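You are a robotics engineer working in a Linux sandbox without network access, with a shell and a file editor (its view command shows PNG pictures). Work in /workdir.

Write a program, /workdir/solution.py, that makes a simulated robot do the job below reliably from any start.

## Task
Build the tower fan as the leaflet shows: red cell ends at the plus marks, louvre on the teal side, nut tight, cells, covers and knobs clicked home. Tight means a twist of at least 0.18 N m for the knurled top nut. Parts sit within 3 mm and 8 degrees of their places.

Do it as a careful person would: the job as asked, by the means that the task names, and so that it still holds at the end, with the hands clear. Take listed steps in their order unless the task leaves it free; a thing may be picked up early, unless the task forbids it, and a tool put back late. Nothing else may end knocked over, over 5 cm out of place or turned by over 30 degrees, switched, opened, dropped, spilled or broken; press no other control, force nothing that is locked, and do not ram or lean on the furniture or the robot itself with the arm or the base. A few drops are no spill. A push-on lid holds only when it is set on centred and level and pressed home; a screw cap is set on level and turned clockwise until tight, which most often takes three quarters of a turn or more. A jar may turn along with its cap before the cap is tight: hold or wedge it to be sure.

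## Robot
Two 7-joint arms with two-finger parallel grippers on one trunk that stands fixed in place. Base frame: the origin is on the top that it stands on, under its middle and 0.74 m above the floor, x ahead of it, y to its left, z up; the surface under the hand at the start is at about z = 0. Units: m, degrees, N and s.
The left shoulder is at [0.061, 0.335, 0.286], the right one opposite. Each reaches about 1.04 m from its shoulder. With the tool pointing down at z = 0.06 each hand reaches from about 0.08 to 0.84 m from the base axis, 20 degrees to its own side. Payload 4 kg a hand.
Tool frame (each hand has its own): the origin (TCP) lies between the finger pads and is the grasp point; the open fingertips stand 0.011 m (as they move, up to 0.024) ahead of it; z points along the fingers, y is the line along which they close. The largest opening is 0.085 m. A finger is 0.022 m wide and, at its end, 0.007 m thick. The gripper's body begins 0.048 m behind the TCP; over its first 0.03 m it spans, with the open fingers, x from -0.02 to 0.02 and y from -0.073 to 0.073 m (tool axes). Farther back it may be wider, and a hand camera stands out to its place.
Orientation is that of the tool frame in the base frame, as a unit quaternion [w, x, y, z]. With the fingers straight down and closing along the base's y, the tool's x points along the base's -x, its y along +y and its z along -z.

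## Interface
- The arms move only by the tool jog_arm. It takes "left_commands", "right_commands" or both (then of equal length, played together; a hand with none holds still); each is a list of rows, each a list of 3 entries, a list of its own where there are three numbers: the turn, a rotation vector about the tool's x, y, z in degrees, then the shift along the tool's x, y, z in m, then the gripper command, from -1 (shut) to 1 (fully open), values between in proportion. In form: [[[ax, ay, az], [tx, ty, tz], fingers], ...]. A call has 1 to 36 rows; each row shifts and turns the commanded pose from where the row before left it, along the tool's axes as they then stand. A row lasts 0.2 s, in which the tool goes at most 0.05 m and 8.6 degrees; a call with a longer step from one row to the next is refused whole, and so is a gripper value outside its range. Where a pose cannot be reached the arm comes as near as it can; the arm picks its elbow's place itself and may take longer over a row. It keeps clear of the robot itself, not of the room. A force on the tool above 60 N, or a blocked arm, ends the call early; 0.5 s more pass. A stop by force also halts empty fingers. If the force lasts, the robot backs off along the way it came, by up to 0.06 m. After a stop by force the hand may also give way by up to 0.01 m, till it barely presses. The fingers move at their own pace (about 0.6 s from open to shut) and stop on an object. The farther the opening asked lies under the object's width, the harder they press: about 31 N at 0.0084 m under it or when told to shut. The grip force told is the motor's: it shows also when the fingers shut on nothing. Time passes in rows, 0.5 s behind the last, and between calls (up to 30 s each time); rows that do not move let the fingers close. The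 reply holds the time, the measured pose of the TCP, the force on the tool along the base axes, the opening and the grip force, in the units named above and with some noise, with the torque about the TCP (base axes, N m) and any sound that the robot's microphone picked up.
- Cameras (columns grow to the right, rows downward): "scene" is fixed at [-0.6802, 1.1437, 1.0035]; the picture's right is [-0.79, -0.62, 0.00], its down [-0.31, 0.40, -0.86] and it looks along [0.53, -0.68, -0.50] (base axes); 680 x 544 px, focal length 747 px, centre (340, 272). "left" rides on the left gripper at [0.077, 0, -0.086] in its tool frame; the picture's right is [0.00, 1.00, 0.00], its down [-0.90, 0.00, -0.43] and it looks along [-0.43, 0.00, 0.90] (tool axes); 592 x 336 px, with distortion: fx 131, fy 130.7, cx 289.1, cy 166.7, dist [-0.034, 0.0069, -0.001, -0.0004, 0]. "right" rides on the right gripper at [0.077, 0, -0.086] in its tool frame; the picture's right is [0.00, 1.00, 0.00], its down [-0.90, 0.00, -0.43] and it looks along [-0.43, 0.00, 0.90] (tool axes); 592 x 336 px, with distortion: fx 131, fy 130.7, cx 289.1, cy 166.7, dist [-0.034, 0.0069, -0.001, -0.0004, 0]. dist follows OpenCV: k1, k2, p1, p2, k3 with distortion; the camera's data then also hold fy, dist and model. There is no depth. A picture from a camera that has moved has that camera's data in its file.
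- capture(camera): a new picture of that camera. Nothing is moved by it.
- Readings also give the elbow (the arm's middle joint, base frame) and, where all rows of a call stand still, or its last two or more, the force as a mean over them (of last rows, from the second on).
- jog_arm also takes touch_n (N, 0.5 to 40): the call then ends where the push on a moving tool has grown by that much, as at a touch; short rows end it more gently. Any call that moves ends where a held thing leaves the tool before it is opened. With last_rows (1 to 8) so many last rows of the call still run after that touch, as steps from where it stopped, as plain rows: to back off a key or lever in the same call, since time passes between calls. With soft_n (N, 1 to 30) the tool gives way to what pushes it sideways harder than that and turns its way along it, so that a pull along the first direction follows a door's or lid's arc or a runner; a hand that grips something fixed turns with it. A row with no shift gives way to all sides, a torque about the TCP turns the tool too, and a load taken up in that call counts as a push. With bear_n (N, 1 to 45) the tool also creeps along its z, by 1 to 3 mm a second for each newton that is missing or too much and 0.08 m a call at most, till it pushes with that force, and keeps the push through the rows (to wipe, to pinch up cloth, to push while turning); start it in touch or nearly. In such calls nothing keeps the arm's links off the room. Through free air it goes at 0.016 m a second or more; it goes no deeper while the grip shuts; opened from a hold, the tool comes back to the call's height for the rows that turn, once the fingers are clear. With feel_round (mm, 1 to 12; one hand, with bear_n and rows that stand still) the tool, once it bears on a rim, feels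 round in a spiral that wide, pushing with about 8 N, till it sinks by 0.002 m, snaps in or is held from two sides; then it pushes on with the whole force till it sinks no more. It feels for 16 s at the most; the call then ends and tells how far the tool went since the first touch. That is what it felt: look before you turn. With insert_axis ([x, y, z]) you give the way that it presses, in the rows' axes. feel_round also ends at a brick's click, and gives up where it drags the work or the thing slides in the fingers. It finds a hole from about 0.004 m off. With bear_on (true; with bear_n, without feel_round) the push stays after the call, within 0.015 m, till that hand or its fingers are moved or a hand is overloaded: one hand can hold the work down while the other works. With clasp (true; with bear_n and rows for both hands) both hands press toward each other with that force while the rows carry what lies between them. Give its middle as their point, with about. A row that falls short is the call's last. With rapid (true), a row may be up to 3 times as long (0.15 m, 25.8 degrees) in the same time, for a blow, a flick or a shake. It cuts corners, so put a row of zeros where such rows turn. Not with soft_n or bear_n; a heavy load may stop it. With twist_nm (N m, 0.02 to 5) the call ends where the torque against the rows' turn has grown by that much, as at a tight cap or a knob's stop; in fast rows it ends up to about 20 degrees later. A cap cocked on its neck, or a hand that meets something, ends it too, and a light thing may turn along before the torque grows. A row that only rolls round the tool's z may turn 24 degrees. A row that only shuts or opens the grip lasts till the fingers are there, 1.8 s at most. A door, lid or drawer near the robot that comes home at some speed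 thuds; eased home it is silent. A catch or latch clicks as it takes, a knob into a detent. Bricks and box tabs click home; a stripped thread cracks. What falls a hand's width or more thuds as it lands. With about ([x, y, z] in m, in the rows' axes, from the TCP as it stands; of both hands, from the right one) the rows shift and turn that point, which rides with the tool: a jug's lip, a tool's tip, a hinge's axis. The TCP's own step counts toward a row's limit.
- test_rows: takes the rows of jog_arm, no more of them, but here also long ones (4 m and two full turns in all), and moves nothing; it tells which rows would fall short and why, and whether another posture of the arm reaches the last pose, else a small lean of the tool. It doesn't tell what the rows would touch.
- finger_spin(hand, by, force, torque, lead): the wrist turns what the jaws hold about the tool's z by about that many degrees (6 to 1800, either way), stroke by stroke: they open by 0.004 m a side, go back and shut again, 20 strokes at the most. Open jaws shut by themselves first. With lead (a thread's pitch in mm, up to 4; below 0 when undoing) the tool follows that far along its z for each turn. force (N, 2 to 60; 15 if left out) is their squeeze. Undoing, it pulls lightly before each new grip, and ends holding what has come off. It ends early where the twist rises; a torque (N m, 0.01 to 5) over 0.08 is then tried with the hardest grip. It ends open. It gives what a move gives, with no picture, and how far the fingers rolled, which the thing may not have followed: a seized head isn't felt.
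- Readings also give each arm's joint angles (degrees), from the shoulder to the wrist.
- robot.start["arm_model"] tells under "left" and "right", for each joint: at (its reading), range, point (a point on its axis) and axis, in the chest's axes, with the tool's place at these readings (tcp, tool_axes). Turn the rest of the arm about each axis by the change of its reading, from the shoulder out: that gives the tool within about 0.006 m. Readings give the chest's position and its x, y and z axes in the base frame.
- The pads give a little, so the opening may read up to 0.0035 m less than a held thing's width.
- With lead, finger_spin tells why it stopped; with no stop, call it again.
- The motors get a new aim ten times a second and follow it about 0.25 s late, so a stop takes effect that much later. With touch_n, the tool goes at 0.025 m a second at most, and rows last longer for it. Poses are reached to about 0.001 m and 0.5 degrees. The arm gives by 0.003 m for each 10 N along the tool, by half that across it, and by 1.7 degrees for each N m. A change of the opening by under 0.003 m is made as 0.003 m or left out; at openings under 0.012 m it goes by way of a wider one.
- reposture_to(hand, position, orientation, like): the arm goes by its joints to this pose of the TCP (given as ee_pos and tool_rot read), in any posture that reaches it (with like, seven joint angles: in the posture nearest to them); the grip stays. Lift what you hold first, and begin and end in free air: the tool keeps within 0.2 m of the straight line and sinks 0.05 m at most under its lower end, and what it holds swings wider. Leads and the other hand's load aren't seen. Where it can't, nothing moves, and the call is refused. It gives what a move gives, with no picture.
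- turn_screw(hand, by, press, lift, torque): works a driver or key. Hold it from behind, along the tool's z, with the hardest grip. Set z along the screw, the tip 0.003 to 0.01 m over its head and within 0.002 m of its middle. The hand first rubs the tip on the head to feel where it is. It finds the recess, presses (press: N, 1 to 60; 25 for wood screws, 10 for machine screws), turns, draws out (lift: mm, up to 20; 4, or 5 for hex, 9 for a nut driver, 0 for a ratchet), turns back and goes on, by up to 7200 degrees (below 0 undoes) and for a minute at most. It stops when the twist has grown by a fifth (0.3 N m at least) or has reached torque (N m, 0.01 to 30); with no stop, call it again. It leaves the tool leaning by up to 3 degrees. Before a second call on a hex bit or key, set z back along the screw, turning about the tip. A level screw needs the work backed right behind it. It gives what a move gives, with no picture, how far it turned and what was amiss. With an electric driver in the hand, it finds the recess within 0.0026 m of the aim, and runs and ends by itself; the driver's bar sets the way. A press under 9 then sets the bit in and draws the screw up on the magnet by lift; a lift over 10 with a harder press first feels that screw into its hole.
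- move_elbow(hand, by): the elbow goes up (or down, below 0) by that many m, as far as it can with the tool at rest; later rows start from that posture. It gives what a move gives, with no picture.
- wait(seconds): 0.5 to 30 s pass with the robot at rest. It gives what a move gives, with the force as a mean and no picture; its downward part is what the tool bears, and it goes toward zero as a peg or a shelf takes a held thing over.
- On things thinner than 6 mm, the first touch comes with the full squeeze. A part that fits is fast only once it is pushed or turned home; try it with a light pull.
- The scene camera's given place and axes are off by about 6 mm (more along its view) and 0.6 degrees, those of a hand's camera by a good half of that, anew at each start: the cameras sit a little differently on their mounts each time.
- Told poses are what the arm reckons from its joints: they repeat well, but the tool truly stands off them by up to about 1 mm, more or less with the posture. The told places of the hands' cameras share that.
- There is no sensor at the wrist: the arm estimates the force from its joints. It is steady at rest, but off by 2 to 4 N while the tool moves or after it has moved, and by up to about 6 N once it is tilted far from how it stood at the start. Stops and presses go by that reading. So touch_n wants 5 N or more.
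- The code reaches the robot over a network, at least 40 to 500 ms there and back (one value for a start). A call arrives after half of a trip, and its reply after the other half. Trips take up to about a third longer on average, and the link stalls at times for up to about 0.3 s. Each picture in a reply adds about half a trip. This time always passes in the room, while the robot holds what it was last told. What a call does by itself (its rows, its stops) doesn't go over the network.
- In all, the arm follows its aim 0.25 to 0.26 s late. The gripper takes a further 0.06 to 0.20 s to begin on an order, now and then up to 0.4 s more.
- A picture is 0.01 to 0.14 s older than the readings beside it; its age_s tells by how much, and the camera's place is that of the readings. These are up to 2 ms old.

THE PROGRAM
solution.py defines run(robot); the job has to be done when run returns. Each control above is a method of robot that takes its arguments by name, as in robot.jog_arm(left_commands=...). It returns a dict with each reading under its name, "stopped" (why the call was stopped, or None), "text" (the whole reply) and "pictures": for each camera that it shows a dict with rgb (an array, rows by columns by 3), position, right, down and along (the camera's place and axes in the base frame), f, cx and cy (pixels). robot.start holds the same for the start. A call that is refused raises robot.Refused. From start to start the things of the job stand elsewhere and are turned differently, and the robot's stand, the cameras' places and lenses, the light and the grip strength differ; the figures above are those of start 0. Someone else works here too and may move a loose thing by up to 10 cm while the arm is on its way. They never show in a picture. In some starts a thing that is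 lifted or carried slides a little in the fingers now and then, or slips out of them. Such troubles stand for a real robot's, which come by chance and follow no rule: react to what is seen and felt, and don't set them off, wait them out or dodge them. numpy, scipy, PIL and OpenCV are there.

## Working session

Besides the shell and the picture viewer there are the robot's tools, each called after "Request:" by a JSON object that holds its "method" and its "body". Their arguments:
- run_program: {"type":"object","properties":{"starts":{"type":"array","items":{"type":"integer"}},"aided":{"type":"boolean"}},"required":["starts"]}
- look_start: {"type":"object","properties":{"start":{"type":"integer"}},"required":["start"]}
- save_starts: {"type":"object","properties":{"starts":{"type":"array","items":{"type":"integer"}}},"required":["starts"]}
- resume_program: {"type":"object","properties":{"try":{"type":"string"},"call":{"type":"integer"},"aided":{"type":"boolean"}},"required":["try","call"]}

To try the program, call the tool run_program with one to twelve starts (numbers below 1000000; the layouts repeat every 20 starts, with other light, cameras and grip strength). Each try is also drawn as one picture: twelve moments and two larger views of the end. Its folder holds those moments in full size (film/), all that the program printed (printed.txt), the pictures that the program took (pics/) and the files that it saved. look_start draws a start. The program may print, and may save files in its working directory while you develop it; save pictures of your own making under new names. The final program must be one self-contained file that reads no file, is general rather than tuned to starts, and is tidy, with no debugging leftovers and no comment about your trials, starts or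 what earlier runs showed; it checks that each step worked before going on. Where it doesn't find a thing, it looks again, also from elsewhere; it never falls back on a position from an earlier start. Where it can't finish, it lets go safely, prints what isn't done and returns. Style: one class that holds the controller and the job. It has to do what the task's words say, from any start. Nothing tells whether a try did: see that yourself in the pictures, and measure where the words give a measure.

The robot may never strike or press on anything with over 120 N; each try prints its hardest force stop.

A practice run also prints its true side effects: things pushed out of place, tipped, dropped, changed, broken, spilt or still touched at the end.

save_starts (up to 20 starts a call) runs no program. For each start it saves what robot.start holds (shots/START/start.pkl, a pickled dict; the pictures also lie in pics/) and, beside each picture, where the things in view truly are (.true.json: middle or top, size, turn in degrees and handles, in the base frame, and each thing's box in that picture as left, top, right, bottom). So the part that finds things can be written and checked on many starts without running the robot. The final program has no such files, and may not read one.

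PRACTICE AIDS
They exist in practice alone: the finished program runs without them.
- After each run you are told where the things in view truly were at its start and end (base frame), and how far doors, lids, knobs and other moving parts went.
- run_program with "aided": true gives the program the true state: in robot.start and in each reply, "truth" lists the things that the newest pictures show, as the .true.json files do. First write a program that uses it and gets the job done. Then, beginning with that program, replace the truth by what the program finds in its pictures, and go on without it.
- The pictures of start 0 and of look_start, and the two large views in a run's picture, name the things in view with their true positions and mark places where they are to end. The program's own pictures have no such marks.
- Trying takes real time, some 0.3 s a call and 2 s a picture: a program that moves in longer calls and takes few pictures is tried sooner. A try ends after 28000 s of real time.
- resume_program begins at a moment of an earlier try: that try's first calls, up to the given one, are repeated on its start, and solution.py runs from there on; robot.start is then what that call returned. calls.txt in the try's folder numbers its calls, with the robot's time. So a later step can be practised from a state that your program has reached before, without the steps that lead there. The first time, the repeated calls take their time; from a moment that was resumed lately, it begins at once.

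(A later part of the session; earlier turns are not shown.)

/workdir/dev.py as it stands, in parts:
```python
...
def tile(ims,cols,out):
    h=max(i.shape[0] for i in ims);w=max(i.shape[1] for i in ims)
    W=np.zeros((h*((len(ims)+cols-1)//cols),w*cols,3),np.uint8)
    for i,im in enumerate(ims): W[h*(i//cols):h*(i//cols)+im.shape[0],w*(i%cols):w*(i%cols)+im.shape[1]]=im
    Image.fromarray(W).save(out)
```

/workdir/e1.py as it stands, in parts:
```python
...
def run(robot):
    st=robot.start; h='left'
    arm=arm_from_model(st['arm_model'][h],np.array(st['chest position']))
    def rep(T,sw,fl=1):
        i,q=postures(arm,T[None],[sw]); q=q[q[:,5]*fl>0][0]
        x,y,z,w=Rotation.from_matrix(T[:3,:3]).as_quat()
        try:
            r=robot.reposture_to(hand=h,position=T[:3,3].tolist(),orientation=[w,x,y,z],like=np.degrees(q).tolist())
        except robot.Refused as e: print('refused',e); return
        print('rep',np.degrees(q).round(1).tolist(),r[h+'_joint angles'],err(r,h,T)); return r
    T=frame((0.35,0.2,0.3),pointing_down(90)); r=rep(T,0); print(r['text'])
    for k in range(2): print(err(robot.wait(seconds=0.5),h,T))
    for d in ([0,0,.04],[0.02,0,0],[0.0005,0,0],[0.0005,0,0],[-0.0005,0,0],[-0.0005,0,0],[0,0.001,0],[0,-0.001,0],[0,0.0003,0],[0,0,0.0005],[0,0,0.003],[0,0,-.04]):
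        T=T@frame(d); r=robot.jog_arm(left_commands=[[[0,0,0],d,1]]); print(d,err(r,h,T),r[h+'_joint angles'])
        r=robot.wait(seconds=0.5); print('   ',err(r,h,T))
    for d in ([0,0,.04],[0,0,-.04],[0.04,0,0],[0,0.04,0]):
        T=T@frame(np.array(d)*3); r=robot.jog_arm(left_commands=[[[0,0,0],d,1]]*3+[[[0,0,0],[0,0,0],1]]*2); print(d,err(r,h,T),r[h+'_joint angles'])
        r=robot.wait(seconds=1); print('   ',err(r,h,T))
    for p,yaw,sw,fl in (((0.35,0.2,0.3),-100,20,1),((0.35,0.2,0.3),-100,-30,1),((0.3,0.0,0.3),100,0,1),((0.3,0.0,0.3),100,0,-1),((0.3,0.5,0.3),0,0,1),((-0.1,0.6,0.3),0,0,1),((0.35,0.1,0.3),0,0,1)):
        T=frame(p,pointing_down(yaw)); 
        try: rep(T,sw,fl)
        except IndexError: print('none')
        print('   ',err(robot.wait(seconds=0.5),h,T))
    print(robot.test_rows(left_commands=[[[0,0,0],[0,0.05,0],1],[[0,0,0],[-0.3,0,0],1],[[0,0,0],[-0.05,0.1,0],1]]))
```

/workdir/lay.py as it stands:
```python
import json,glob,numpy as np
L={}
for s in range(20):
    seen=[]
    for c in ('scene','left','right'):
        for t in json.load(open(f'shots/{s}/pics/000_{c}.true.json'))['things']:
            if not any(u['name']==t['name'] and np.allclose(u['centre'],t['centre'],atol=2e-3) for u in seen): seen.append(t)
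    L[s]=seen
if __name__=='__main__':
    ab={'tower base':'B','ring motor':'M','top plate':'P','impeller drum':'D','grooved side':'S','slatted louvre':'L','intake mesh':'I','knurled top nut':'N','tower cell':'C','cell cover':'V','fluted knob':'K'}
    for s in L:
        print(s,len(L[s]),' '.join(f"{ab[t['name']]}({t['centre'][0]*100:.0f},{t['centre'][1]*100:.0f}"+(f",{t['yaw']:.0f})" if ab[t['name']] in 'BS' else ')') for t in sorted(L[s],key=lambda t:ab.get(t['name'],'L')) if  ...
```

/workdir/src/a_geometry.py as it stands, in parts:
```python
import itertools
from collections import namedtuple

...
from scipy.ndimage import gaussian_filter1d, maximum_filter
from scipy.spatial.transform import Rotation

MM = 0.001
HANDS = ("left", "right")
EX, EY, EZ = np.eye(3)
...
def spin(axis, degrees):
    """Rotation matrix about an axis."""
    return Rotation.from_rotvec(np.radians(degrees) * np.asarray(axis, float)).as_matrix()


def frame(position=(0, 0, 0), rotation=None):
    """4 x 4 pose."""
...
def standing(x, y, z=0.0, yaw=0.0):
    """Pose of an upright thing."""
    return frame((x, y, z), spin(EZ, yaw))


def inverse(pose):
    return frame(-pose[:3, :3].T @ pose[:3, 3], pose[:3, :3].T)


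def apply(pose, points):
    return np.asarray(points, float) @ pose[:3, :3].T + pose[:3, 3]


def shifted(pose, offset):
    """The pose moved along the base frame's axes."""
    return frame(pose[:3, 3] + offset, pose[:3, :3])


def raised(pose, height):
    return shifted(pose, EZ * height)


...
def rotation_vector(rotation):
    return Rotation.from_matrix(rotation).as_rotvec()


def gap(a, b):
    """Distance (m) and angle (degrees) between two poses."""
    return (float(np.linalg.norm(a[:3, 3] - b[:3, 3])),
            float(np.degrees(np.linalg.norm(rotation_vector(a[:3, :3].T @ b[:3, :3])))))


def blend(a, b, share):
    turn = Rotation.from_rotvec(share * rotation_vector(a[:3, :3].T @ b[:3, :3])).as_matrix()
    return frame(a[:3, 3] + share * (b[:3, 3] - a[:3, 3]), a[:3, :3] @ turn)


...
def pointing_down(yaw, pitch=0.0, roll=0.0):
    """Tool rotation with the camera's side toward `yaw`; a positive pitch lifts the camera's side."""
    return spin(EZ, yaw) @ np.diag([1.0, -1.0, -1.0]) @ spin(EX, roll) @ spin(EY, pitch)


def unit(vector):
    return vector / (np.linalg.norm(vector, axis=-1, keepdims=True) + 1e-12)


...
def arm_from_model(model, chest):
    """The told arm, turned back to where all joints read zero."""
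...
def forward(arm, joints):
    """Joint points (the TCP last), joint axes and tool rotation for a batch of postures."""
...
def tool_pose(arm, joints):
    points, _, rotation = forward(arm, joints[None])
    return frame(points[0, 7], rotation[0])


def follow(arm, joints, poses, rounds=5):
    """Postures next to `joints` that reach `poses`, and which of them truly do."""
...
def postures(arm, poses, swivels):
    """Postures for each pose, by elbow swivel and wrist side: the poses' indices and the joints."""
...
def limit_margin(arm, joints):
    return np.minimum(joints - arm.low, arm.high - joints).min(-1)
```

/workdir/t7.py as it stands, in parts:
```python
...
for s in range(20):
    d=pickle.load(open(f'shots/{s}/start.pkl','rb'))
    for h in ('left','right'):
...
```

```bash
cd /workdir && cat > src/b_shapes.py <<'E'


# ---------------------------------------------------------------- solids

Solid = namedtuple("Solid", "pose half radius")


def block(x, y, z, radius=0.0):
    """A box between the given limits (mm), its upright edges rounded by `radius`."""
    limits = np.sort([x, y, z], axis=1) * MM
    return Solid(frame(limits.mean(1)), np.diff(limits, axis=1)[:, 0] / 2, radius * MM)


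def slab(length, width, z, radius=0.0, x=0.0, y=0.0):
    return block((x - length / 2, x + length / 2), (y - width / 2, y + width / 2), z, radius)


def peg(diameter, z, x=0.0, y=0.0):
    return slab(diameter, diameter, z, diameter / 2, x, y)


def tube(a, b, radius):
    """A cylinder from one point to another (m)."""
    a, b = np.asarray(a, float), np.asarray(b, float)
    rotation = Rotation.align_vectors([unit(b - a)], [EZ])[0].as_matrix()
    return Solid(frame((a + b) / 2, rotation), np.array([radius, radius, np.linalg.norm(b - a) / 2]), radius)


def posed(pose, solids):
    return [solid._replace(pose=pose @ solid.pose) for solid in solids]


def distance(solid, points):
    """Signed distance of points from a solid."""
    local = np.abs((points - solid.pose[:3, 3]) @ solid.pose[:3, :3]) - solid.half
    x, y, z = local[..., 0] + solid.radius, local[..., 1] + solid.radius, local[..., 2]
    flat = np.hypot(x.clip(0), y.clip(0)) + np.maximum(x, y).clip(None, 0) - solid.radius
    return np.hypot(flat.clip(0), z.clip(0)) + np.maximum(flat, z).clip(None, 0)


def clearance(solids, centres, radii, cap=0.03):
    """For each set of spheres (sets x spheres x 3), how far it keeps from the solids, up to `cap`."""
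    result = np.full(len(centres), cap)
    if not len(centres):
        return result
    low, high = (centres - radii[:, None]).min(1), (centres + radii[:, None]).max(1)
    for solid in solids:
        middle, extent = solid.pose[:3, 3], np.abs(solid.pose[:3, :3]) @ solid.half + cap
        near = np.flatnonzero(((low < middle + extent) & (high > middle - extent)).all(1) & (result > 0))
        if len(near):
            result[near] = np.minimum(result[near], (distance(solid, centres[near]) - radii).min(1))
    return result


def beads_in(solids):
    """Spheres (x, y, z, radius) that roughly fill the solids."""
    beads = []
    for solid in solids:
        radius = max(solid.half.min(), 5 * MM)
        spans = [np.linspace(-h, h, int(np.ceil(1.4 * h / radius)) + 1) for h in (solid.half - 0.7 * radius).clip(0)]
        beads += [(*apply(solid.pose, point), radius) for point in itertools.product(*spans)]
    return np.array(beads)


# ---------------------------------------------------------------- the robot's body

WIDEST = 85 * MM
MAST = [peg(112, (0, 100)), block((-115, 86), (-36, 36), (90, 135)), tube((0, 0, 0.12), (-0.15, 0, 0.75), 0.025),
        block((-300, 0), (-130, 130), (700, 950))]


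def fingertip(opening):
    """How far the fingertips stand ahead of the TCP."""
    return np.sqrt(0.0575 ** 2 - (opening / 2 - 0.0057) ** 2) - 0.033


def hand_beads(opening):
    """Spheres (x, y, z, radius in the tool's frame) that fill a hand, its camera and its wrist."""
    half, tip = opening / 2 / MM, fingertip(opening) / MM
    finger = [(x, half + 3.5, tip - 3.5, 3.5) for x in (-8, -2.7, 2.7, 8)]
    finger += [(x, half + 6.5, tip - back, 6.5) for x in (-5, 5) for back in (12, 22, 32)]
    joint, corner = (half + 8, tip - 45), (half + 26, tip - 52)
    finger += [(x, y, z, 8) for x in (-12, 0, 12) for y, z in np.linspace(joint, (13, -70), 3)]
    finger += [(x, y, z, 10) for x in (-5, 5) for y, z in np.linspace(corner, (55 + half / 5, -82), 3)]
    finger += [(0, 20, -86, 21), (0, 42, -90, 15), (-38, 14, -97, 20), (-38, 14, -112, 20),
               (84, 10, -95, 18), (84, 10, -108, 18), (60, 25, -170, 28)]
    middle = [(0, 0, -back, radius) for back, radius in ((112, 41), (145, 44), (185, 46), (225, 46), (265, 46))]
    middle += [(56, 0, -124, 16), (76, 0, -124, 16), (62, 0, -170, 28)]
    return np.array(finger + [(x, -y, z, r) for x, y, z, r in finger] + middle) * MM


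def placed_beads(poses, beads):
    return beads[:, :3] @ poses[:, :3, :3].transpose(0, 2, 1) + poses[:, None, :3, 3]


def tool_poses(points, rotation):
    poses = np.tile(np.eye(4), (len(points), 1, 1))
    poses[:, :3, :3], poses[:, :3, 3] = rotation, points[:, 7]
    return poses


def column(arm):
    return tube(arm.points[0] * (1, 1, 0), arm.points[0] * (1, 1, 0) + 0.3 * EZ, 0.056)


def arm_solids(arm, joints):
    """An arm as an obstacle."""
    points, _, rotation = forward(arm, joints[None])
    ends = [(points[0, a], points[0, b], unit(points[0, b] - points[0, a])) for a, b in ((1, 3), (3, 5), (5, 6))]
    hand = [block((-58, 102), (-50, 50), (-190, -76)), block((-22, 22), (-75, 75), (-95, 25))]
    return ([column(arm)] + [tube(a - 0.05 * way, b + 0.05 * way, 0.056) for a, b, way in ends]
            + posed(frame(points[0, 7], rotation[0]), hand))


def arm_clearance(arm, joints, solids, beads):
    """For each posture, how far the arm and the `beads` that ride on its tool keep from solids and the arm itself."""
    points, _, rotation = forward(arm, joints)
    shoulder, elbow, wrist = points[:, 1:2], points[:, 3:4], points[:, 5:6]
    upper = shoulder + np.linspace(0.42, 1, 5)[:, None] * (elbow - shoulder)
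    fore = elbow + np.linspace(0.2, 1, 5)[:, None] * (wrist - elbow)
    hand = placed_beads(tool_poses(points, rotation), beads)
    along = unit(elbow - shoulder)
    share = ((hand - shoulder) * along).sum(2, keepdims=True).clip(0, 0.42)
    own = (np.linalg.norm(hand - shoulder - share * along, axis=2) - beads[:, 3] - 0.056).min(1)
    links = clearance(solids, np.hstack([upper, fore]), np.full(10, 0.06))
    return np.minimum(np.minimum(own, links), clearance(solids, hand, beads[:, 3]))
E
cat > src/c_parts.py <<'E'


# ---------------------------------------------------------------- the fan's parts
# The base's frame has its origin on the table, x toward the plus marks and the teal strip toward -y.
# Any other part's frame has its origin in the part's middle and z up as the part is built in.

Grip = namedtuple("Grip", "pose width cost")
Kind = namedtuple("Kind", "solids turns grips")
Step = namedtuple("Step", "name kind seat entry")


def grips(width, low, yaws, pitches, cost=0.0):
    """Grips across `width` (mm) whose pads reach down to `low` (mm over the part's middle)."""
    result = []
    for yaw, pitch in itertools.product(yaws, pitches):
        rotation, lean = pointing_down(yaw, pitch), np.sin(np.radians(pitch))
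        tip = spin(EZ, yaw) @ np.array([-10 * lean, 0, low + 11 * abs(lean)]) * MM
        pose = frame(tip - rotation[:, 2] * fingertip(width * MM), rotation)
        result.append(Grip(pose, width * MM, cost + (pitch / 60) ** 2))
    return result


def upright_turns(count):
    return [standing(0, 0, 0, yaw) for yaw in np.arange(count) * 360 / count]


ROUND, TWOFOLD, KEYED = upright_turns(24), upright_turns(2), upright_turns(1)
LENGTHWISE, CROSSWISE = (0, 180), (90, 270)
LEANS = (0, 15, -15, 30, -30, 45, -45, 60)
ROD_LEANS = (0, -35, -42, 55, 62)
PANEL = Kind([slab(55, 3, (-58.5, 58.5))], TWOFOLD, grips(55, 38, CROSSWISE, LEANS))
KINDS = {
    "base": Kind([slab(108, 132, (0, 12), 12), peg(6, (12, 152))]
                 + [block((21.3 * s, 36.5 * s), (-30.3, 30.3), (12, 27)) for s in (-1, 1)],
                 ROUND, grips(6, 110, (0,), (0, -45, 45))),
    "cell": Kind([tube((-0.0325, 0, 0), (0.0325, 0, 0), 0.009)], KEYED, grips(18, -7, LENGTHWISE, LEANS)),
    "cover": Kind([slab(75, 29, (-11, 11))], TWOFOLD, grips(29, -6, LENGTHWISE, LEANS)),
    "motor": Kind([peg(40, (-9, 9))], ROUND, grips(40, -7, (0,), ROD_LEANS)),
    "drum": Kind([peg(39, (-16, 16))], ROUND, grips(39, -10, (0,), ROD_LEANS)),
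    "side": Kind([slab(10, 54, (-59, 59))], KEYED, grips(54, 30, LENGTHWISE, LEANS)),
    "louvre": PANEL,
    "mesh": PANEL,
    "plate": Kind([slab(75, 58, (-11, 1), 3)] + [peg(4, (1, 11), x) for x in (-25, 25)],
                  TWOFOLD, grips(58, -8, LENGTHWISE, LEANS)),
    "nut": Kind([peg(25, (-10, 10))], ROUND, grips(25, 1, (0,), (0,))),
    "knob": Kind([peg(16, (-7, 7))], ROUND, grips(16, -4, (0,), LEANS)),
}


def step(name, kind, x, y, z, entry, yaw=0):
    """A part's place on the base and how far above it the part first can touch the tower (mm)."""
    return Step(name, kind, standing(x * MM, y * MM, z * MM, yaw), entry * MM)


STEPS = [
    step("first cell", "cell", 0, -46.3, 21, 16), step("second cell", "cell", 0, 46.3, 21, 16),
    step("first cover", "cover", 0, -46.3, 23, 19), step("second cover", "cover", 0, 46.3, 23, 19),
    step("ring motor", "motor", 0, 0, 21, 140),
    step("first drum", "drum", 0, 0, 46, 122), step("second drum", "drum", 0, 0, 78, 90),
    step("third drum", "drum", 0, 0, 110, 58),
    step("first side", "side", 28.8, 0, 71, 15), step("second side", "side", -28.8, 0, 71, 15, 180),
    step("louvre", "louvre", 0, -22, 70.5, 118), step("mesh", "mesh", 0, 22, 70.5, 118),
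    step("top plate", "plate", 0, 0, 136, 27), step("nut", "nut", 0, 0, 147, 15),
    step("first knob", "knob", 25, 0, 144, 10), step("second knob", "knob", -25, 0, 144, 10),
]
E
cat > src/d_planning.py <<'E'


# ---------------------------------------------------------------- planning

Way = namedtuple("Way", "poses joints cost")
JOINT_WEIGHTS = np.array([1.0, 1.0, 0.8, 0.8, 0.5, 0.5, 0.25])
SWIVELS = (0, -25, 25, -55, 55)
TIGHTEST = 1.0 * MM


def crowding(room):
    return 2 * (1 - room / 0.012).clip(0) ** 2


def best_way(arm, paths, beads, solids, near, bias=0.0):
    """The cheapest of some paths of tool poses (paths x poses x 4 x 4) with the posture at its start, or None."""
    count, length = paths.shape[:2]
    room = clearance(solids, placed_beads(paths.reshape(-1, 4, 4), beads), beads[:, 3]).reshape(count, length).min(1)
    open_paths = np.flatnonzero(room > TIGHTEST)
    if not len(open_paths):
        return None
    index, joints = postures(arm, paths[open_paths, -1], SWIVELS)
    index = open_paths[index]
    cost = (crowding(room) + bias)[index]
    margin, wrist = np.full(len(index), np.inf), np.full(len(index), np.inf)
    for k in reversed(range(length)):
        if not len(index):
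            return None
        joints, reached = follow(arm, joints, paths[index, k], 3)
        margin = np.minimum(margin, limit_margin(arm, joints))
        wrist = np.minimum(wrist, np.minimum(np.abs(joints[:, 5]), joints[:, 3] - 0.2))
        keep = reached & (margin > np.radians(2)) & (wrist > np.radians(6))
        if k in (0, length - 1):
            free = arm_clearance(arm, joints[keep], solids, beads[-1:])
            cost[keep] += np.where(free > 4 * MM, 0.5 * crowding(free / 2.5), np.inf)
            keep &= np.isfinite(cost)
        index, joints, cost, margin, wrist = (a[keep] for a in (index, joints, cost, margin, wrist))
    if not len(index):
        return None
    cost += (1 - margin / np.radians(15)).clip(0) ** 2 + (1 - wrist / np.radians(25)).clip(0) ** 2
    cost += 0.12 * np.linalg.norm((joints - near) * JOINT_WEIGHTS, axis=1) + 0.3 * np.abs(joints[:, 2])
    best = np.argmin(cost)
    return Way(paths[index[best]], joints[best], float(cost[best]))


def line(*corners, spacing=0.02):
    """Poses along straight lines through the corners."""
    poses = [corners[0]]
    for a, b in zip(corners, corners[1:]):
        count = max(1, int(np.ceil(gap(a, b)[0] / spacing - 1e-6)))
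        poses += [blend(a, b, (k + 1) / count) for k in range(count)]
    return np.array(poses)


def sweep_is_free(arm, a, b, solids, beads, needed):
    """Whether the arm can swing straight from one posture to another."""
    joints = np.linspace(a, b, int(np.linalg.norm((b - a) * JOINT_WEIGHTS) / 0.03) + 3)
    tool = forward(arm, joints)[0][:, 7]
    along = unit(tool[-1] - tool[0])
    share = ((tool - tool[0]) @ along).clip(0, np.linalg.norm(tool[-1] - tool[0]))
    if np.linalg.norm(tool - tool[0] - np.outer(share, along), axis=1).max() > 0.15:
        return False
    if tool[:, 2].min() < min(tool[0, 2], tool[-1, 2]) - 0.035:
        return False
    return all(arm_clearance(arm, part, solids, beads).min() > needed for part in (joints[1::4], joints[1:-1]))


def find_route(arm, start, goal, solids, beads, rng):
    """Postures that lead from `start` to `goal` in free straight swings, or None."""
    ends = np.array([start, goal])
    room = np.minimum(arm_clearance(arm, ends, solids, beads), 0.022) - 2 * MM
    if sweep_is_free(arm, start, goal, solids, beads, room.min()):
        return [goal]
    for spread in (0.06, 0.12, 0.2):
        seeds = start + rng.uniform(-0.15, 1.15, (120, 1)).clip(0, 1) * (goal - start)
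        seeds += rng.normal(0, 2 * spread, seeds.shape)
        points, _, rotation = forward(arm, seeds)
        poses = tool_poses(points, rotation)
        poses[:, :2, 3] = (poses[:, :2, 3] + rng.normal(0, spread / 2, (120, 2))).clip((-0.2, -0.7), (0.45, 0.7))
        poses[:, 2, 3] = rng.uniform(0.16, 0.26 + spread, 120)
        nodes = follow(arm, seeds, poses, 4)[0]
        nodes = nodes[limit_margin(arm, nodes) > np.radians(5)]
        nodes = np.vstack([ends, nodes[arm_clearance(arm, nodes, solids, beads) > 0.025]])
        needed = np.r_[room, np.full(len(nodes) - 2, 0.02)]
        length = np.linalg.norm((nodes[:, None] - nodes) * JOINT_WEIGHTS, axis=2) + 0.5
        length[0, 1] = length[1, 0] = np.inf
        checked = set()
        for _ in range(150):
            before = dijkstra(length, indices=1, return_predecessors=True)[1]
            if before[0] < 0:
                break
            path = [0]
            while path[-1] != 1:
                path.append(before[path[-1]])
            for i, j in zip(path, path[1:]):
                if (i, j) not in checked and not sweep_is_free(
                        arm, nodes[i], nodes[j], solids, beads, min(needed[i], needed[j])):
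                    length[i, j] = length[j, i] = np.inf
                    break
                checked.add((i, j))
            else:
                return list(nodes[path[1:]])
    return None
E
sed -i 's/^from scipy.spatial.transform import Rotation/from scipy.sparse.csgraph import dijkstra\nfrom scipy.spatial.transform import Rotation/; s/^from collections import namedtuple/from collections import namedtuple\nfrom types import SimpleNamespace/' src/a_geometry.py
cat > p1.py <<'E'
import sys,time,pickle
exec(''.join(open(f'src/{n}.py').read() for n in ('a_geometry','b_shapes','c_parts','d_planning')))
from lay import L
NAMES={'tower base':'base','ring motor':'motor','top plate':'plate','impeller drum':'drum','grooved side':'side','slatted louvre':'louvre','intake mesh':'mesh','knurled top nut':'nut','tower cell':'cell','cell cover':'cover','fluted knob':'knob'}
def things(s):
    out=[]
    for t in L[s]:
        if t['name'] in NAMES:
            k=NAMES[t['name']]; c=t['centre']
            out.append(SimpleNamespace(kind=k,pose=standing(c[0],c[1],0 if k=='base' else c[2],t['yaw']),used=False))
    return out
def run(s):
    st=pickle.load(open(f'shots/{s}/start.pkl','rb'))
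    arms={h:arm_from_model(st['arm_model'][h],np.array(st['chest position'])) for h in HANDS}
    T=things(s); base=[t for t in T if t.kind=='base'][0]
    park={}
    for h,sg in zip(HANDS,(1,-1)):
        i,q=postures(arms[h],frame((0.33,sg*0.52,0.40),pointing_down(sg*30))[None],[0]); park[h]=q[q[:,5]>0][0]
    front=max(0.42,max(t.pose[0,3] for t in T)+0.05)*1000
    fixed=MAST+[block((-2000,2000),(-2000,2000),(-200,0)),block((front,900),(-900,900),(0,190)),block((front+50,900),(-900,900),(0,290))]
    def obst(h,skip):
        o=HANDS[1-HANDS.index(h)]
        return fixed+[column(arms[h])]+arm_solids(arms[o],park[o])+[x for t in T if t is not skip for x in posed(t.pose,KINDS[t.kind].solids)]
    log=[]
    for sp in STEPS:
        c=[t for t in T if t.kind==sp.kind and not t.used]
        if not c: continue
        t=c[0]; K=KINDS[t.kind]; best=None; t0=time.time(); why=set()
        goal=base.pose@sp.seat
        if sp.kind in('louvre','mesh'): goal=raised(goal,0.024)
        for g in sorted(K.grips,key=lambda g:g.cost):
            for h in HANDS:
                if best and g.cost+0.5>best[0]: continue
                S=obst(h,t)
                top=max(0.185-(goal[2,3]-K.solids[0].half[2]),0.03)
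                way=line(raised(goal,top),goal,spacing=0.03)
                w2=best_way(arms[h],np.array([way@u@g.pose for u in K.turns]),hand_beads(max(g.width+0.007,0.012)),S,park[h])
                if not w2: continue
                why.add(h[0]+'put')
                paths=[]
                for u in K.turns:
                    at=t.pose@u@g.pose; hov=raised(at,0.045); paths.append(line(shifted(raised(hov,0.05),-0.04*at[:3,2]),hov,at,spacing=0.03) if True else 0)
                n=min(map(len,paths))
                w1=best_way(arms[h],np.array(paths),hand_beads(min(g.width+0.016,WIDEST)),S,w2.joints)
                if not w1: continue
                cost=g.cost+w1.cost+w2.cost
                if not best or cost<best[0]: best=(cost,h,g,w1,w2)
        if best:
            cost,h,g,w1,w2=best; t1=time.time()
            load=beads_in(posed(inverse(g.pose),K.solids))
            r=find_route(arms[h],w1.joints,w2.joints,obst(h,t),np.vstack([hand_beads(g.width),load]),np.random.default_rng(0))
            log.append(f"{sp.kind}:{h[0]}{np.degrees(np.arcsin(g.pose[2,0])):.0f}/{cost:.1f}/{len(r) if r else 'NOROUTE'}[{t1-t0:.0f},{time.time()-t1:.0f}]")
        else: log.append(f"{sp.kind}:FAIL{sorted(why)}")
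        t.used=True; t.pose=base.pose@sp.seat
    print(s,' '.join(log),flush=True)
for s in sys.argv[1:]: run(int(s))
E
export OMP_NUM_THREADS=1 OPENBLAS_NUM_THREADS=1; time python p1.py 0 1
```

```text
0 cell:FAIL[] cell:FAIL[] cover:FAIL[] cover:FAIL[] motor:FAIL[] drum:l-35/0.8/2[0,0] drum:l-35/0.7/2[0,0] drum:r0/0.8/1[0,0] side:r-30/1.8/1[0,0] side:r0/0.5/1[0,0] louvre:r0/1.4/1[0,0] mesh:r0/1.3/1[0,0] plate:l-15/0.7/1[0,0] nut:FAIL['lput', 'rput'] knob:l-15/2.3/3[1,0]
1 cell:FAIL[] cell:FAIL[] cover:FAIL[] cover:FAIL[] motor:FAIL[] drum:r-35/1.3/1[0,0] drum:l-35/0.7/1[0,0] drum:l-35/0.8/2[0,0] side:l0/0.7/2[0,0] side:l-15/0.7/2[0,0] louvre:r-15/1.5/1[0,0] mesh:r15/2.1/1[0,0] plate:r-15/1.2/2[0,0] nut:l0/0.4/2[0,0] knob:l-30/2.4/3[1,0]
real	0m7.407s
user	0m7.033s
sys	0m0.128s
```

```bash
cd /workdir && cat > p2.py <<'E'
exec(''.join(open(f'src/{n}.py').read() for n in ('a_geometry','b_shapes','c_parts','d_planning')))
S=list(KINDS['base'].solids); names=['plate','rod','slot-','slot+']
for sp in STEPS:
    K=KINDS[sp.kind]; goal=sp.seat
    if sp.kind in('louvre','mesh'): goal=raised(goal,0.024)
    out=[]
    for g in K.grips[:len(K.grips)//(1 if len(K.turns)>2 else 2)]:
        way=line(raised(goal,0.15),goal,spacing=0.005); b=hand_beads(g.width+0.007); best=None
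        for u in K.turns:
            c=placed_beads(way@u@g.pose,b)
            d=np.array([(distance(s,c)-b[:,3]).min((0)) for s in S]); i,j=np.unravel_index(d.argmin(),d.shape)
            if best is None or d.min()>best[0]: best=(d.min(),names[i],j)
        out.append(f"{np.degrees(np.arcsin(g.pose[2,0])):.0f}:{best[0]*1000:.1f}({best[1]},{best[2]})")
    print(sp.name,' '.join(out))
    S+=posed(sp.seat,K.solids); names+=[sp.kind]*len(K.solids)
print(len(hand_beads(0.02)))
E
python p2.py
```

```text
first cell 0:-13.7(rod,58) 15:0.7(rod,54) -15:0.7(rod,51) 30:-0.6(slot-,36) -30:-0.6(slot+,39) 45:-4.5(slot-,36) -45:-4.5(slot+,39) 60:-7.0(slot-,36)
second cell 0:-13.7(rod,26) 15:0.7(rod,22) -15:0.7(rod,19) 30:-0.6(slot-,4) -30:-0.6(slot+,7) 45:-4.5(slot-,4) -45:-4.5(slot+,7) 60:-7.0(slot-,4)
first cover 0:-13.7(rod,58) 15:-1.4(rod,22) -15:-1.4(rod,51) 30:0.4(slot-,36) -30:0.4(slot+,39) 45:-2.9(slot-,36) -45:-2.9(slot-,7) 60:-5.0(slot-,36)
second cover 0:-13.7(rod,26) 15:-1.4(rod,22) -15:-1.4(rod,51) 30:0.4(slot-,4) -30:0.4(slot+,7) 45:-2.9(slot+,36) -45:-2.9(slot+,7) 60:-5.0(slot-,4)
ring motor 0:-44.0(rod,64) -35:-4.7(cover,4) -42:-4.7(cover,7) 55:-6.8(slot-,4) 62:-6.8(slot-,4)
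first drum 0:-22.2(rod,64) -35:10.9(slot-,35) -42:10.8(slot-,35) 55:10.5(slot-,32) 62:9.7(cover,4)
second drum 0:5.3(rod,15) -35:12.3(drum,3) -42:12.5(drum,3) 55:12.6(drum,32) 62:12.4(drum,0)
third drum 0:9.2(drum,1) -35:12.3(drum,3) -42:12.5(drum,3) 55:12.6(drum,0) 62:12.4(drum,0)
first side 0:16.9(drum,0) 15:14.0(drum,5) -15:19.2(drum,0) 30:11.8(drum,5) -30:21.9(drum,0) 45:11.0(drum,5) -45:24.9(drum,0) 60:11.1(drum,8)
second side 0:16.9(drum,0) 15:14.0(drum,5) -15:19.2(drum,0) 30:11.8(drum,5) -30:21.9(drum,0) 45:4.6(side,10) -45:24.9(drum,0) 60:3.5(side,10)
louvre 0:4.1(side,1) 15:6.2(side,33) -15:6.2(side,2) 30:8.6(side,33) -30:8.6(side,2) 45:10.5(side,32) -45:10.5(side,3) 60:10.8(side,32)
mesh 0:4.1(side,0) 15:6.2(side,33) -15:6.2(side,2) 30:8.6(side,33) -30:8.6(side,2) 45:10.5(side,32) -45:10.5(side,3) 60:10.8(side,32)
top plate 0:9.7(louvre,0) 15:9.9(louvre,0) -15:9.9(louvre,3) 30:10.0(louvre,0) -30:10.0(louvre,3) 45:8.8(side,0) -45:8.8(side,3) 60:8.1(side,0)
nut 0:11.5(plate,0)
first knob 0:3.2(plate,0) 15:3.9(plate,0) -15:3.9(plate,3) 30:4.4(plate,32) -30:4.4(plate,3) 45:4.8(plate,0) -45:4.8(plate,3) 60:4.7(plate,0)
second knob 0:3.2(plate,0) 15:3.9(plate,0) -15:3.9(plate,3) 30:4.4(plate,0) -30:4.4(plate,3) 45:4.8(plate,0) -45:4.8(plate,3) 60:4.7(plate,0)
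72
```

```bash
cd /workdir && sed -i 's/np.array(\[-10 \* lean, 0/np.array([10 * lean, 0/; s/^LEANS = .*/LEANS = (0, 12, -12, 24, -24, 36, -36, 48, -48, 60)/' src/c_parts.py && sed -i "s/    if sp.kind in('louvre','mesh'): goal=raised(goal,0.024)/    goal=raised(goal,{'louvre':.022,'mesh':.022,'motor':.010}.get(sp.kind,0))/" p1.py p2.py && python p2.py | head -6; export OMP_NUM_THREADS=1 OPENBLAS_NUM_THREADS=1; (python p1.py 0 1 2 3 4 5 6 7 8 9 > /tmp/a.txt & python p1.py 10 11 12 13 14 15 16 17 18 19 > /tmp/b.txt; wait); cat /tmp/a.txt /tmp/b.txt | sed 's/\[[0-9],[0-9]\]//g'
```

```text
first cell 0:-13.7(rod,58) 12:-4.3(rod,54) -12:-4.3(rod,51) 24:1.9(rod,54) -24:1.9(rod,51) 36:3.3(plate,0) -36:3.3(plate,3) 48:3.3(plate,0) -48:3.3(plate,3) 60:0.8(slot-,42)
second cell 0:-13.7(rod,26) 12:-4.3(rod,22) -12:-4.3(rod,19) 24:1.9(rod,22) -24:1.9(rod,19) 36:3.3(plate,0) -36:3.3(plate,3) 48:3.3(plate,0) -48:3.3(plate,3) 60:0.8(slot-,10)
first cover 0:-13.7(rod,58) 12:-8.4(rod,22) -12:-8.4(rod,51) 24:-0.0(rod,22) -24:-0.0(rod,51) 36:6.6(plate,32) -36:6.6(plate,35) 48:6.4(slot-,37) -48:6.4(slot-,8) 60:3.7(slot-,37)
second cover 0:-13.7(rod,26) 12:-8.4(rod,22) -12:-8.4(rod,51) 24:-0.0(rod,22) -24:-0.0(rod,51) 36:6.6(plate,0) -36:6.6(plate,3) 48:6.4(slot+,37) -48:6.4(slot+,8) 60:3.7(slot+,37)
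ring motor 0:-34.3(rod,64) -35:-1.1(slot-,3) -42:-1.1(slot-,3) 55:-0.5(slot+,32) 62:-1.2(slot-,0)
first drum 0:-22.2(rod,64) -35:9.7(motor,35) -42:9.6(motor,3) 55:9.3(motor,0) 62:9.1(motor,0)
0 cell:l-36/2.9/2 cell:r-24/3.0/1 cover:r36/1.8/2 cover:r-36/1.7/1 motor:FAIL[] drum:r-35/0.8/2 drum:l-35/0.8/2 drum:r0/0.8/1 side:r-36/2.6/1 side:r0/0.5/1 louvre:r0/1.8/1 mesh:r0/1.7/1 plate:l-12/0.7/1 nut:FAIL['lput', 'rput'] knob:l-24/2.3/3
1 cell:l-24/2.9/2 cell:l-36/2.7/1 cover:l-36/1.7/1 cover:l-36/1.4/2 motor:FAIL[] drum:l-35/0.9/1 drum:l-42/1.0/1 drum:r-35/0.9/1 side:l-12/0.6/2 side:l-12/0.6/2 louvre:r-12/1.8/1 mesh:r12/2.6/1 plate:r-24/1.0/2 nut:l0/0.4/2 knob:l-36/2.3/2
2 cell:l-24/2.8/1 cell:l-24/3.1/1 cover:FAIL['lput'] cover:FAIL[] motor:FAIL[] drum:r-35/0.8/2 drum:l-35/0.8/2 drum:l0/0.7/1 side:r12/0.4/1 side:r0/0.3/1 louvre:r-12/1.5/1 mesh:r-12/1.6/1 plate:r-24/0.7/2 knob:r-24/2.0/1 knob:r-24/2.1/1
3 cell:l24/3.1/1 cell:l24/3.2/1 cover:l-36/2.4/1 cover:FAIL[] motor:FAIL[] drum:r-35/0.7/2 drum:r-35/0.8/1 drum:l0/0.6/1 side:r0/0.5/1 side:r0/0.4/1 louvre:r12/1.5/1 mesh:r12/1.4/1 plate:l-12/0.8/2 knob:r-24/2.0/1 knob:r24/2.0/2
4 cell:r-36/2.6/1 cell:r-36/2.6/1 cover:l-36/1.4/1 cover:r-36/1.3/2 motor:FAIL[] drum:r-35/0.8/1 drum:r-35/0.8/1 drum:l0/0.8/2 side:l12/0.4/1 side:r-12/0.3/1 louvre:r12/1.5/1 mesh:r-12/1.7/1 plate:r-24/0.9/1 nut:FAIL['lput', 'rput'] knob:l-24/2.1/1
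5 cell:r24/3.2/1 cell:l-36/2.6/1 cover:r36/1.7/1 cover:l-36/2.1/2 motor:FAIL[] drum:l-35/0.8/2 drum:r-35/0.8/2 drum:r0/0.7/1 side:r0/0.4/1 side:r0/0.4/1 louvre:r0/1.9/1 mesh:r0/1.8/1 plate:l-12/0.7/2 nut:FAIL['lput', 'rput'] knob:l-24/2.2/2
6 cell:l-36/2.6/1 cell:l24/2.9/1 cover:r-36/1.3/1 cover:r-36/1.3/2 motor:FAIL[] drum:l-35/0.8/1 drum:l-35/0.8/1 drum:r0/0.6/1 side:r-12/0.4/1 side:r0/0.3/1 louvre:r12/1.6/1 mesh:r-12/1.5/1 plate:FAIL['lput', 'rput'] nut:r0/1.7/1 knob:l-24/2.1/1
7 cell:l-36/2.6/2 cell:l24/2.9/1 cover:l-36/1.4/2 cover:r-36/1.3/1 motor:FAIL[] drum:r-35/0.8/1 drum:l-35/0.8/1 drum:l-35/0.8/1 side:l-12/0.3/1 side:l12/0.6/2 louvre:r24/2.1/1 mesh:r-12/1.8/1 plate:r-24/0.8/2 knob:r-24/2.1/1
8 cell:l-36/3.0/2 cell:FAIL[] cover:l-36/1.5/1 cover:FAIL[] motor:FAIL[] drum:r-35/0.8/2 drum:r-35/0.8/2 drum:r0/0.6/1 side:r0/0.4/1 side:l48/3.1/2 louvre:FAIL['lput', 'rput'] mesh:FAIL[] plate:l12/0.9/1 nut:FAIL['lput', 'rput'] knob:r12/2.1/1
9 cell:l24/2.9/2 cover:r-36/1.3/2 cover:l-36/1.4/1 motor:FAIL[] drum:l-35/0.8/2 drum:r-35/0.8/2 side:FAIL['lput', 'rput'] side:r-12/1.4/1 louvre:r-12/1.6/1 mesh:r12/2.2/1 plate:r-24/0.9/2 nut:r0/2.0/1 knob:r-24/2.2/1 knob:r-24/2.2/1
10 cell:l36/2.9/2 cell:r36/2.8/1 cover:l-36/1.3/2 cover:l-36/1.4/2 motor:FAIL[] drum:r-35/0.8/2 drum:r-35/0.8/1 side:l12/0.4/1 side:r0/0.5/1 louvre:r12/1.6/2 mesh:r-12/1.6/2 plate:l-12/0.7/1 nut:FAIL['lput', 'rput'] knob:l-24/2.1/1 knob:l-24/2.1/1
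11 cell:l-24/3.4/2 cell:r-24/2.8/1 cover:l-36/2.6/2 cover:l-36/1.4/1 motor:FAIL[] drum:r-35/0.8/2 drum:l-35/0.8/1 drum:r-35/0.8/2 side:r-12/0.4/1 side:r-24/0.6/2 louvre:r-12/1.8/1 mesh:r12/1.6/1 plate:l-12/0.8/2 nut:FAIL['lput', 'rput'] knob:r-24/2.1/1
12 cell:r-36/2.7/2 cell:r-36/2.9/2 cover:l-36/1.8/2 cover:r-36/1.6/2 motor:FAIL[] drum:l-35/0.8/2 drum:l-35/0.9/2 drum:r0/0.7/2 side:r0/0.3/1 side:l0/0.3/1 louvre:l-12/1.5/1 mesh:l-12/1.6/1 plate:l12/0.7/1 nut:l0/0.3/1 knob:l-24/2.1/2
13 cell:FAIL['lput', 'rput'] cell:r-36/2.7/1 cover:r-36/1.4/1 cover:r-36/1.4/2 motor:FAIL[] drum:r-35/0.8/2 drum:r-35/0.8/2 drum:l0/0.6/1 side:r-12/0.5/1 side:r-12/0.8/1 louvre:r-12/1.5/1 mesh:r-12/1.6/1 plate:l-12/0.7/2 nut:FAIL['lput', 'rput']
14 cell:r-24/3.3/2 cell:l-24/2.9/1 cover:l-36/1.5/1 cover:r-36/1.6/2 motor:FAIL[] drum:r-35/0.8/1 drum:l-35/0.8/1 drum:l0/0.6/1 side:l-12/0.5/2 side:l12/0.4/1 louvre:r-24/1.9/2 mesh:r-24/1.7/1 plate:r-24/0.8/2 nut:FAIL['lput', 'rput'] knob:r-24/2.2/2
15 cell:r-36/2.7/1 cell:l-36/2.6/1 cover:r-36/1.4/1 cover:r-36/1.7/1 motor:FAIL[] drum:l-35/0.8/2 drum:l-35/0.8/2 drum:l-35/0.8/2 side:r0/0.4/1 side:l0/0.4/1 louvre:r12/1.7/1 mesh:r-12/1.5/1 nut:l0/0.3/1 knob:l12/1.5/1 knob:l-12/1.5/1
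16 cell:r-36/2.6/2 cell:l-24/2.8/1 cover:r-36/1.4/2 cover:FAIL[] motor:FAIL[] drum:l-35/0.8/2 drum:l-35/0.8/2 drum:r0/0.6/1 side:FAIL['lput', 'rput'] side:FAIL['lput', 'rput'] louvre:r0/1.8/1 mesh:r12/1.8/1 plate:l12/0.7/1 nut:FAIL['lput', 'rput'] knob:l-24/2.1/2
17 cell:l-36/2.7/1 cell:r-24/3.0/1 cover:l-36/1.6/2 cover:l-36/1.4/2 motor:FAIL[] drum:r-35/0.9/1 drum:l-35/0.8/2 drum:r-35/0.8/2 side:r-12/1.6/2 side:r0/0.5/1 louvre:r-36/2.1/2 mesh:FAIL[] plate:r-12/0.8/2 nut:FAIL['lput', 'rput'] knob:r-36/2.9/2
18 cell:r-36/2.6/1 cell:r-36/2.7/2 cover:r-36/1.6/2 cover:l-36/1.6/1 motor:FAIL[] drum:r-35/0.8/2 drum:l-35/0.8/1 drum:l0/0.6/1 side:FAIL['lput', 'rput'] side:FAIL['lput', 'rput'] louvre:r-12/1.5/1 mesh:r12/1.6/1 plate:l12/0.6/2 nut:l0/0.4/1 knob:l-24/2.1/1
19 cell:r-36/2.5/1 cell:l-36/2.7/1 cover:r-36/1.3/2 cover:l-36/1.4/1 motor:FAIL[] drum:r-35/0.8/1 drum:l-35/0.8/2 drum:l0/0.7/1 side:r0/0.3/1 side:r12/0.4/1 louvre:r12/1.6/1 mesh:r-12/1.6/1 plate:l12/0.7/2 knob:r-24/2.0/1
```

```bash
cd /workdir && python - <<'E'
import re
s=open('src/c_parts.py').read()
s=s.replace('Step = namedtuple("Step", "name kind seat entry")','Step = namedtuple("Step", "name kind seat entry release push")')
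s=s.replace('grips(40, -7, (0,), ROD_LEANS)','grips(40, -4, (0,), ROD_LEANS)')
s=s.replace('grips(25, 1, (0,), (0,))','grips(25, 0, (0,), (0,))')
s=s.replace('grips(18, -7, LENGTHWISE, LEANS)','grips(18, -7, LENGTHWISE, LEANS + (30, -30))').replace('grips(29, -6, LENGTHWISE, LEANS)','grips(29, -6, LENGTHWISE, LEANS + (30, -30))')
i=s.index('def step(')
s=s[:i]+'''def step(name, kind, x, y, z, entry, yaw=0, release=0, push=0):
    """A part's seat on the base, how far above it the part meets the tower and is let go (mm), and its push (N)."""
    return Step(name, kind, standing(x * MM, y * MM, z * MM, yaw), entry * MM, release * MM, push)


STEPS = [
    step("first cell", "cell", 0, -46.3, 21, 16, push=30), step("second cell", "cell", 0, 46.3, 21, 16, push=30),
    step("first cover", "cover", 0, -46.3, 23, 19, push=30), step("second cover", "cover", 0, 46.3, 23, 19, push=30),
    step("ring motor", "motor", 0, 0, 21, 140, release=11),
    step("first drum", "drum", 0, 0, 46, 122), step("second drum", "drum", 0, 0, 78, 90),
    step("third drum", "drum", 0, 0, 110, 58),
    step("first side", "side", 28.8, 0, 71, 15, push=15), step("second side", "side", -28.8, 0, 71, 15, 180, push=15),
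    step("louvre", "louvre", 0, -22, 70.5, 118, release=22), step("mesh", "mesh", 0, 22, 70.5, 118, release=22),
    step("top plate", "plate", 0, 0, 136, 27, push=15), step("nut", "nut", 0, 0, 147, 15),
    step("first knob", "knob", 25, 0, 144, 10, push=30), step("second knob", "knob", -25, 0, 144, 10, push=30),
]
'''
open('src/c_parts.py','w').write(s)
E
cat > src/k_motion.py <<'E'


# ---------------------------------------------------------------- the controller and the job

class Setback(Exception):
    """A move or a step did not work out; it may be tried anew."""


class FanBuilder:
    def __init__(self, robot):
        self.robot, self.state = robot, robot.start
        chest = np.array(robot.start["chest position"])
        self.arms = {hand: arm_from_model(robot.start["arm_model"][hand], chest) for hand in HANDS}
        self.bias = {hand: np.eye(4) for hand in HANDS}
        self.aim = {hand: self.tool(hand) for hand in HANDS}
        self.jaws = {hand: WIDEST for hand in HANDS}
        self.mounts = {hand: np.zeros(6) for hand in HANDS}
        self.rng = np.random.default_rng(0)
        self.things, self.base, self.held = [], None, None
        self.room = list(UNSEEN_ROOM)
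        self.rests = {hand: self.rest_posture(hand) for hand in HANDS}

    # ------------------------------------------------------------ readings and simple moves

    def order(self, control, **arguments):
        try:
            self.state = getattr(self.robot, control)(**arguments)
        except self.robot.Refused as refusal:
            raise Setback(f"{control} was refused: {refusal}")
        return self.state

    def joints(self, hand):
        return np.radians(self.state[hand + "_joint angles"])

    def told(self, hand):
        w, x, y, z = self.state[hand + "_tool_rot"]
        return frame(self.state[hand + "_ee_pos"], Rotation.from_quat([x, y, z, w]).as_matrix())

    def tool(self, hand):
        """The tool's pose as the hand's camera would have it."""
        return self.told(hand) @ self.bias[hand]

    def opening(self, hand):
        return self.state[hand + "_gripper_width"]

    def force(self, hand):
        return np.array(self.state[hand + "_contact_force"])

    def jog(self, hand, *poses, pace=0.035, rest=0, **options):
        """Straight moves through the poses, `pace` m a row, then `rest` still rows. True unless it was stopped."""
        fingers = float(2 * self.jaws[hand] / WIDEST - 1)
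        track = [self.aim[hand]]
        for pose in poses:
            start, (length, angle) = track[-1], gap(track[-1], pose)
            count = int(max(length / pace, angle / 7)) + 1
            track += [blend(start, pose, (k + 1) / count) for k in range(count)]
        track += track[-1:] * rest
        steps = [inverse(a) @ b for a, b in zip(track, track[1:])]
        rows = [[np.degrees(rotation_vector(s[:3, :3])).tolist(), s[:3, 3].tolist(), fingers] for s in steps]
        for first in range(0, len(rows), 36):
            if self.order("jog_arm", **{hand + "_commands": rows[first:first + 36]}, **options)["stopped"]:
                self.aim[hand] = self.tool(hand)
                return False
        self.aim[hand] = self.tool(hand) if "bear_n" in options or "soft_n" in options else track[-1]
        return True

    def move(self, hand, *poses, **options):
        """A jog that has to arrive."""
        if not self.jog(hand, *poses, **options):
            raise Setback(f"the {hand} hand was stopped: {self.state['stopped']}")
        length, angle = gap(self.tool(hand), self.aim[hand])
        if length > 4 * MM or angle > 3:
            raise Setback(f"the {hand} hand fell short")

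    def set_jaws(self, hand, opening):
        self.jaws[hand] = float(np.clip(opening, 0, WIDEST))
        self.jog(hand, rest=2)

    # ------------------------------------------------------------ travel

    def obstacles(self, hand, *ignored):
        other = HANDS[1 - HANDS.index(hand)]
        solids = self.room + MAST + [column(self.arms[hand])] + arm_solids(self.arms[other], self.joints(other))
        for thing in self.things:
            if thing is not self.held and not any(thing is skipped for skipped in ignored):
                solids += posed(thing.pose, KINDS[thing.kind].solids)
        return solids

    def beads(self, hand):
        beads = hand_beads(self.opening(hand))
        if self.held and self.held.hand == hand:
            beads = np.vstack([beads_in(posed(self.held.in_hand, KINDS[self.held.kind].solids)), beads])
        return beads

    def travel(self, hand, joints):
        """Takes the arm to a posture through free air."""
        arm = self.arms[hand]
        if np.abs(joints - self.joints(hand)).max() < np.radians(3):
            return
        route = find_route(arm, self.joints(hand), joints, self.obstacles(hand), self.beads(hand), self.rng)
        if route is None:
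            raise Setback(f"the {hand} arm finds no free way")
        for posture in route:
            pose = tool_pose(arm, posture)
            x, y, z, w = Rotation.from_matrix(pose[:3, :3]).as_quat()
            self.order("reposture_to", hand=hand, position=pose[:3, 3].tolist(), orientation=[w, x, y, z],
                       like=np.degrees(posture).tolist())
            self.bias[hand] = np.eye(4)
            self.aim[hand] = self.tool(hand) if self.state["stopped"] else pose
            if self.state["stopped"]:
                raise Setback(f"the {hand} arm was stopped: {self.state['stopped']}")

    def rest_posture(self, hand):
        side = 1 if hand == "left" else -1
        pose = frame((0.33, 0.5 * side, 0.4), pointing_down(30 * side))
        joints = postures(self.arms[hand], pose[None], (0,))[1]
        return joints[np.argmax(joints[:, 5])]

    def make_way_for(self, hand):
        other = HANDS[1 - HANDS.index(hand)]
        self.travel(other, self.rests[other])
E
python - <<'E'
s=open('/workdir/src/b_shapes.py').read()
s=s.replace('''

def fingertip''','''TABLE = block((-2000, 2000), (-2000, 2000), (-200, 0))
UNSEEN_ROOM = [TABLE, block((380, 900), (-900, 900), (0, 185)), block((540, 900), (-900, 900), (0, 230))]


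def fingertip''',1).replace("(700, 950))]\nTABLE","(700, 950))]\nTABLE")
open('/workdir/src/b_shapes.py','w').write(s)
E
grep -n -A4 "^MAST" src/b_shapes.py
```

```text
68:MAST = [peg(112, (0, 100)), block((-115, 86), (-36, 36), (90, 135)), tube((0, 0, 0.12), (-0.15, 0, 0.75), 0.025),
69-        block((-300, 0), (-130, 130), (700, 950))]
70-TABLE = block((-2000, 2000), (-2000, 2000), (-200, 0))
71-UNSEEN_ROOM = [TABLE, block((380, 900), (-900, 900), (0, 185)), block((540, 900), (-900, 900), (0, 230))]
72-
```

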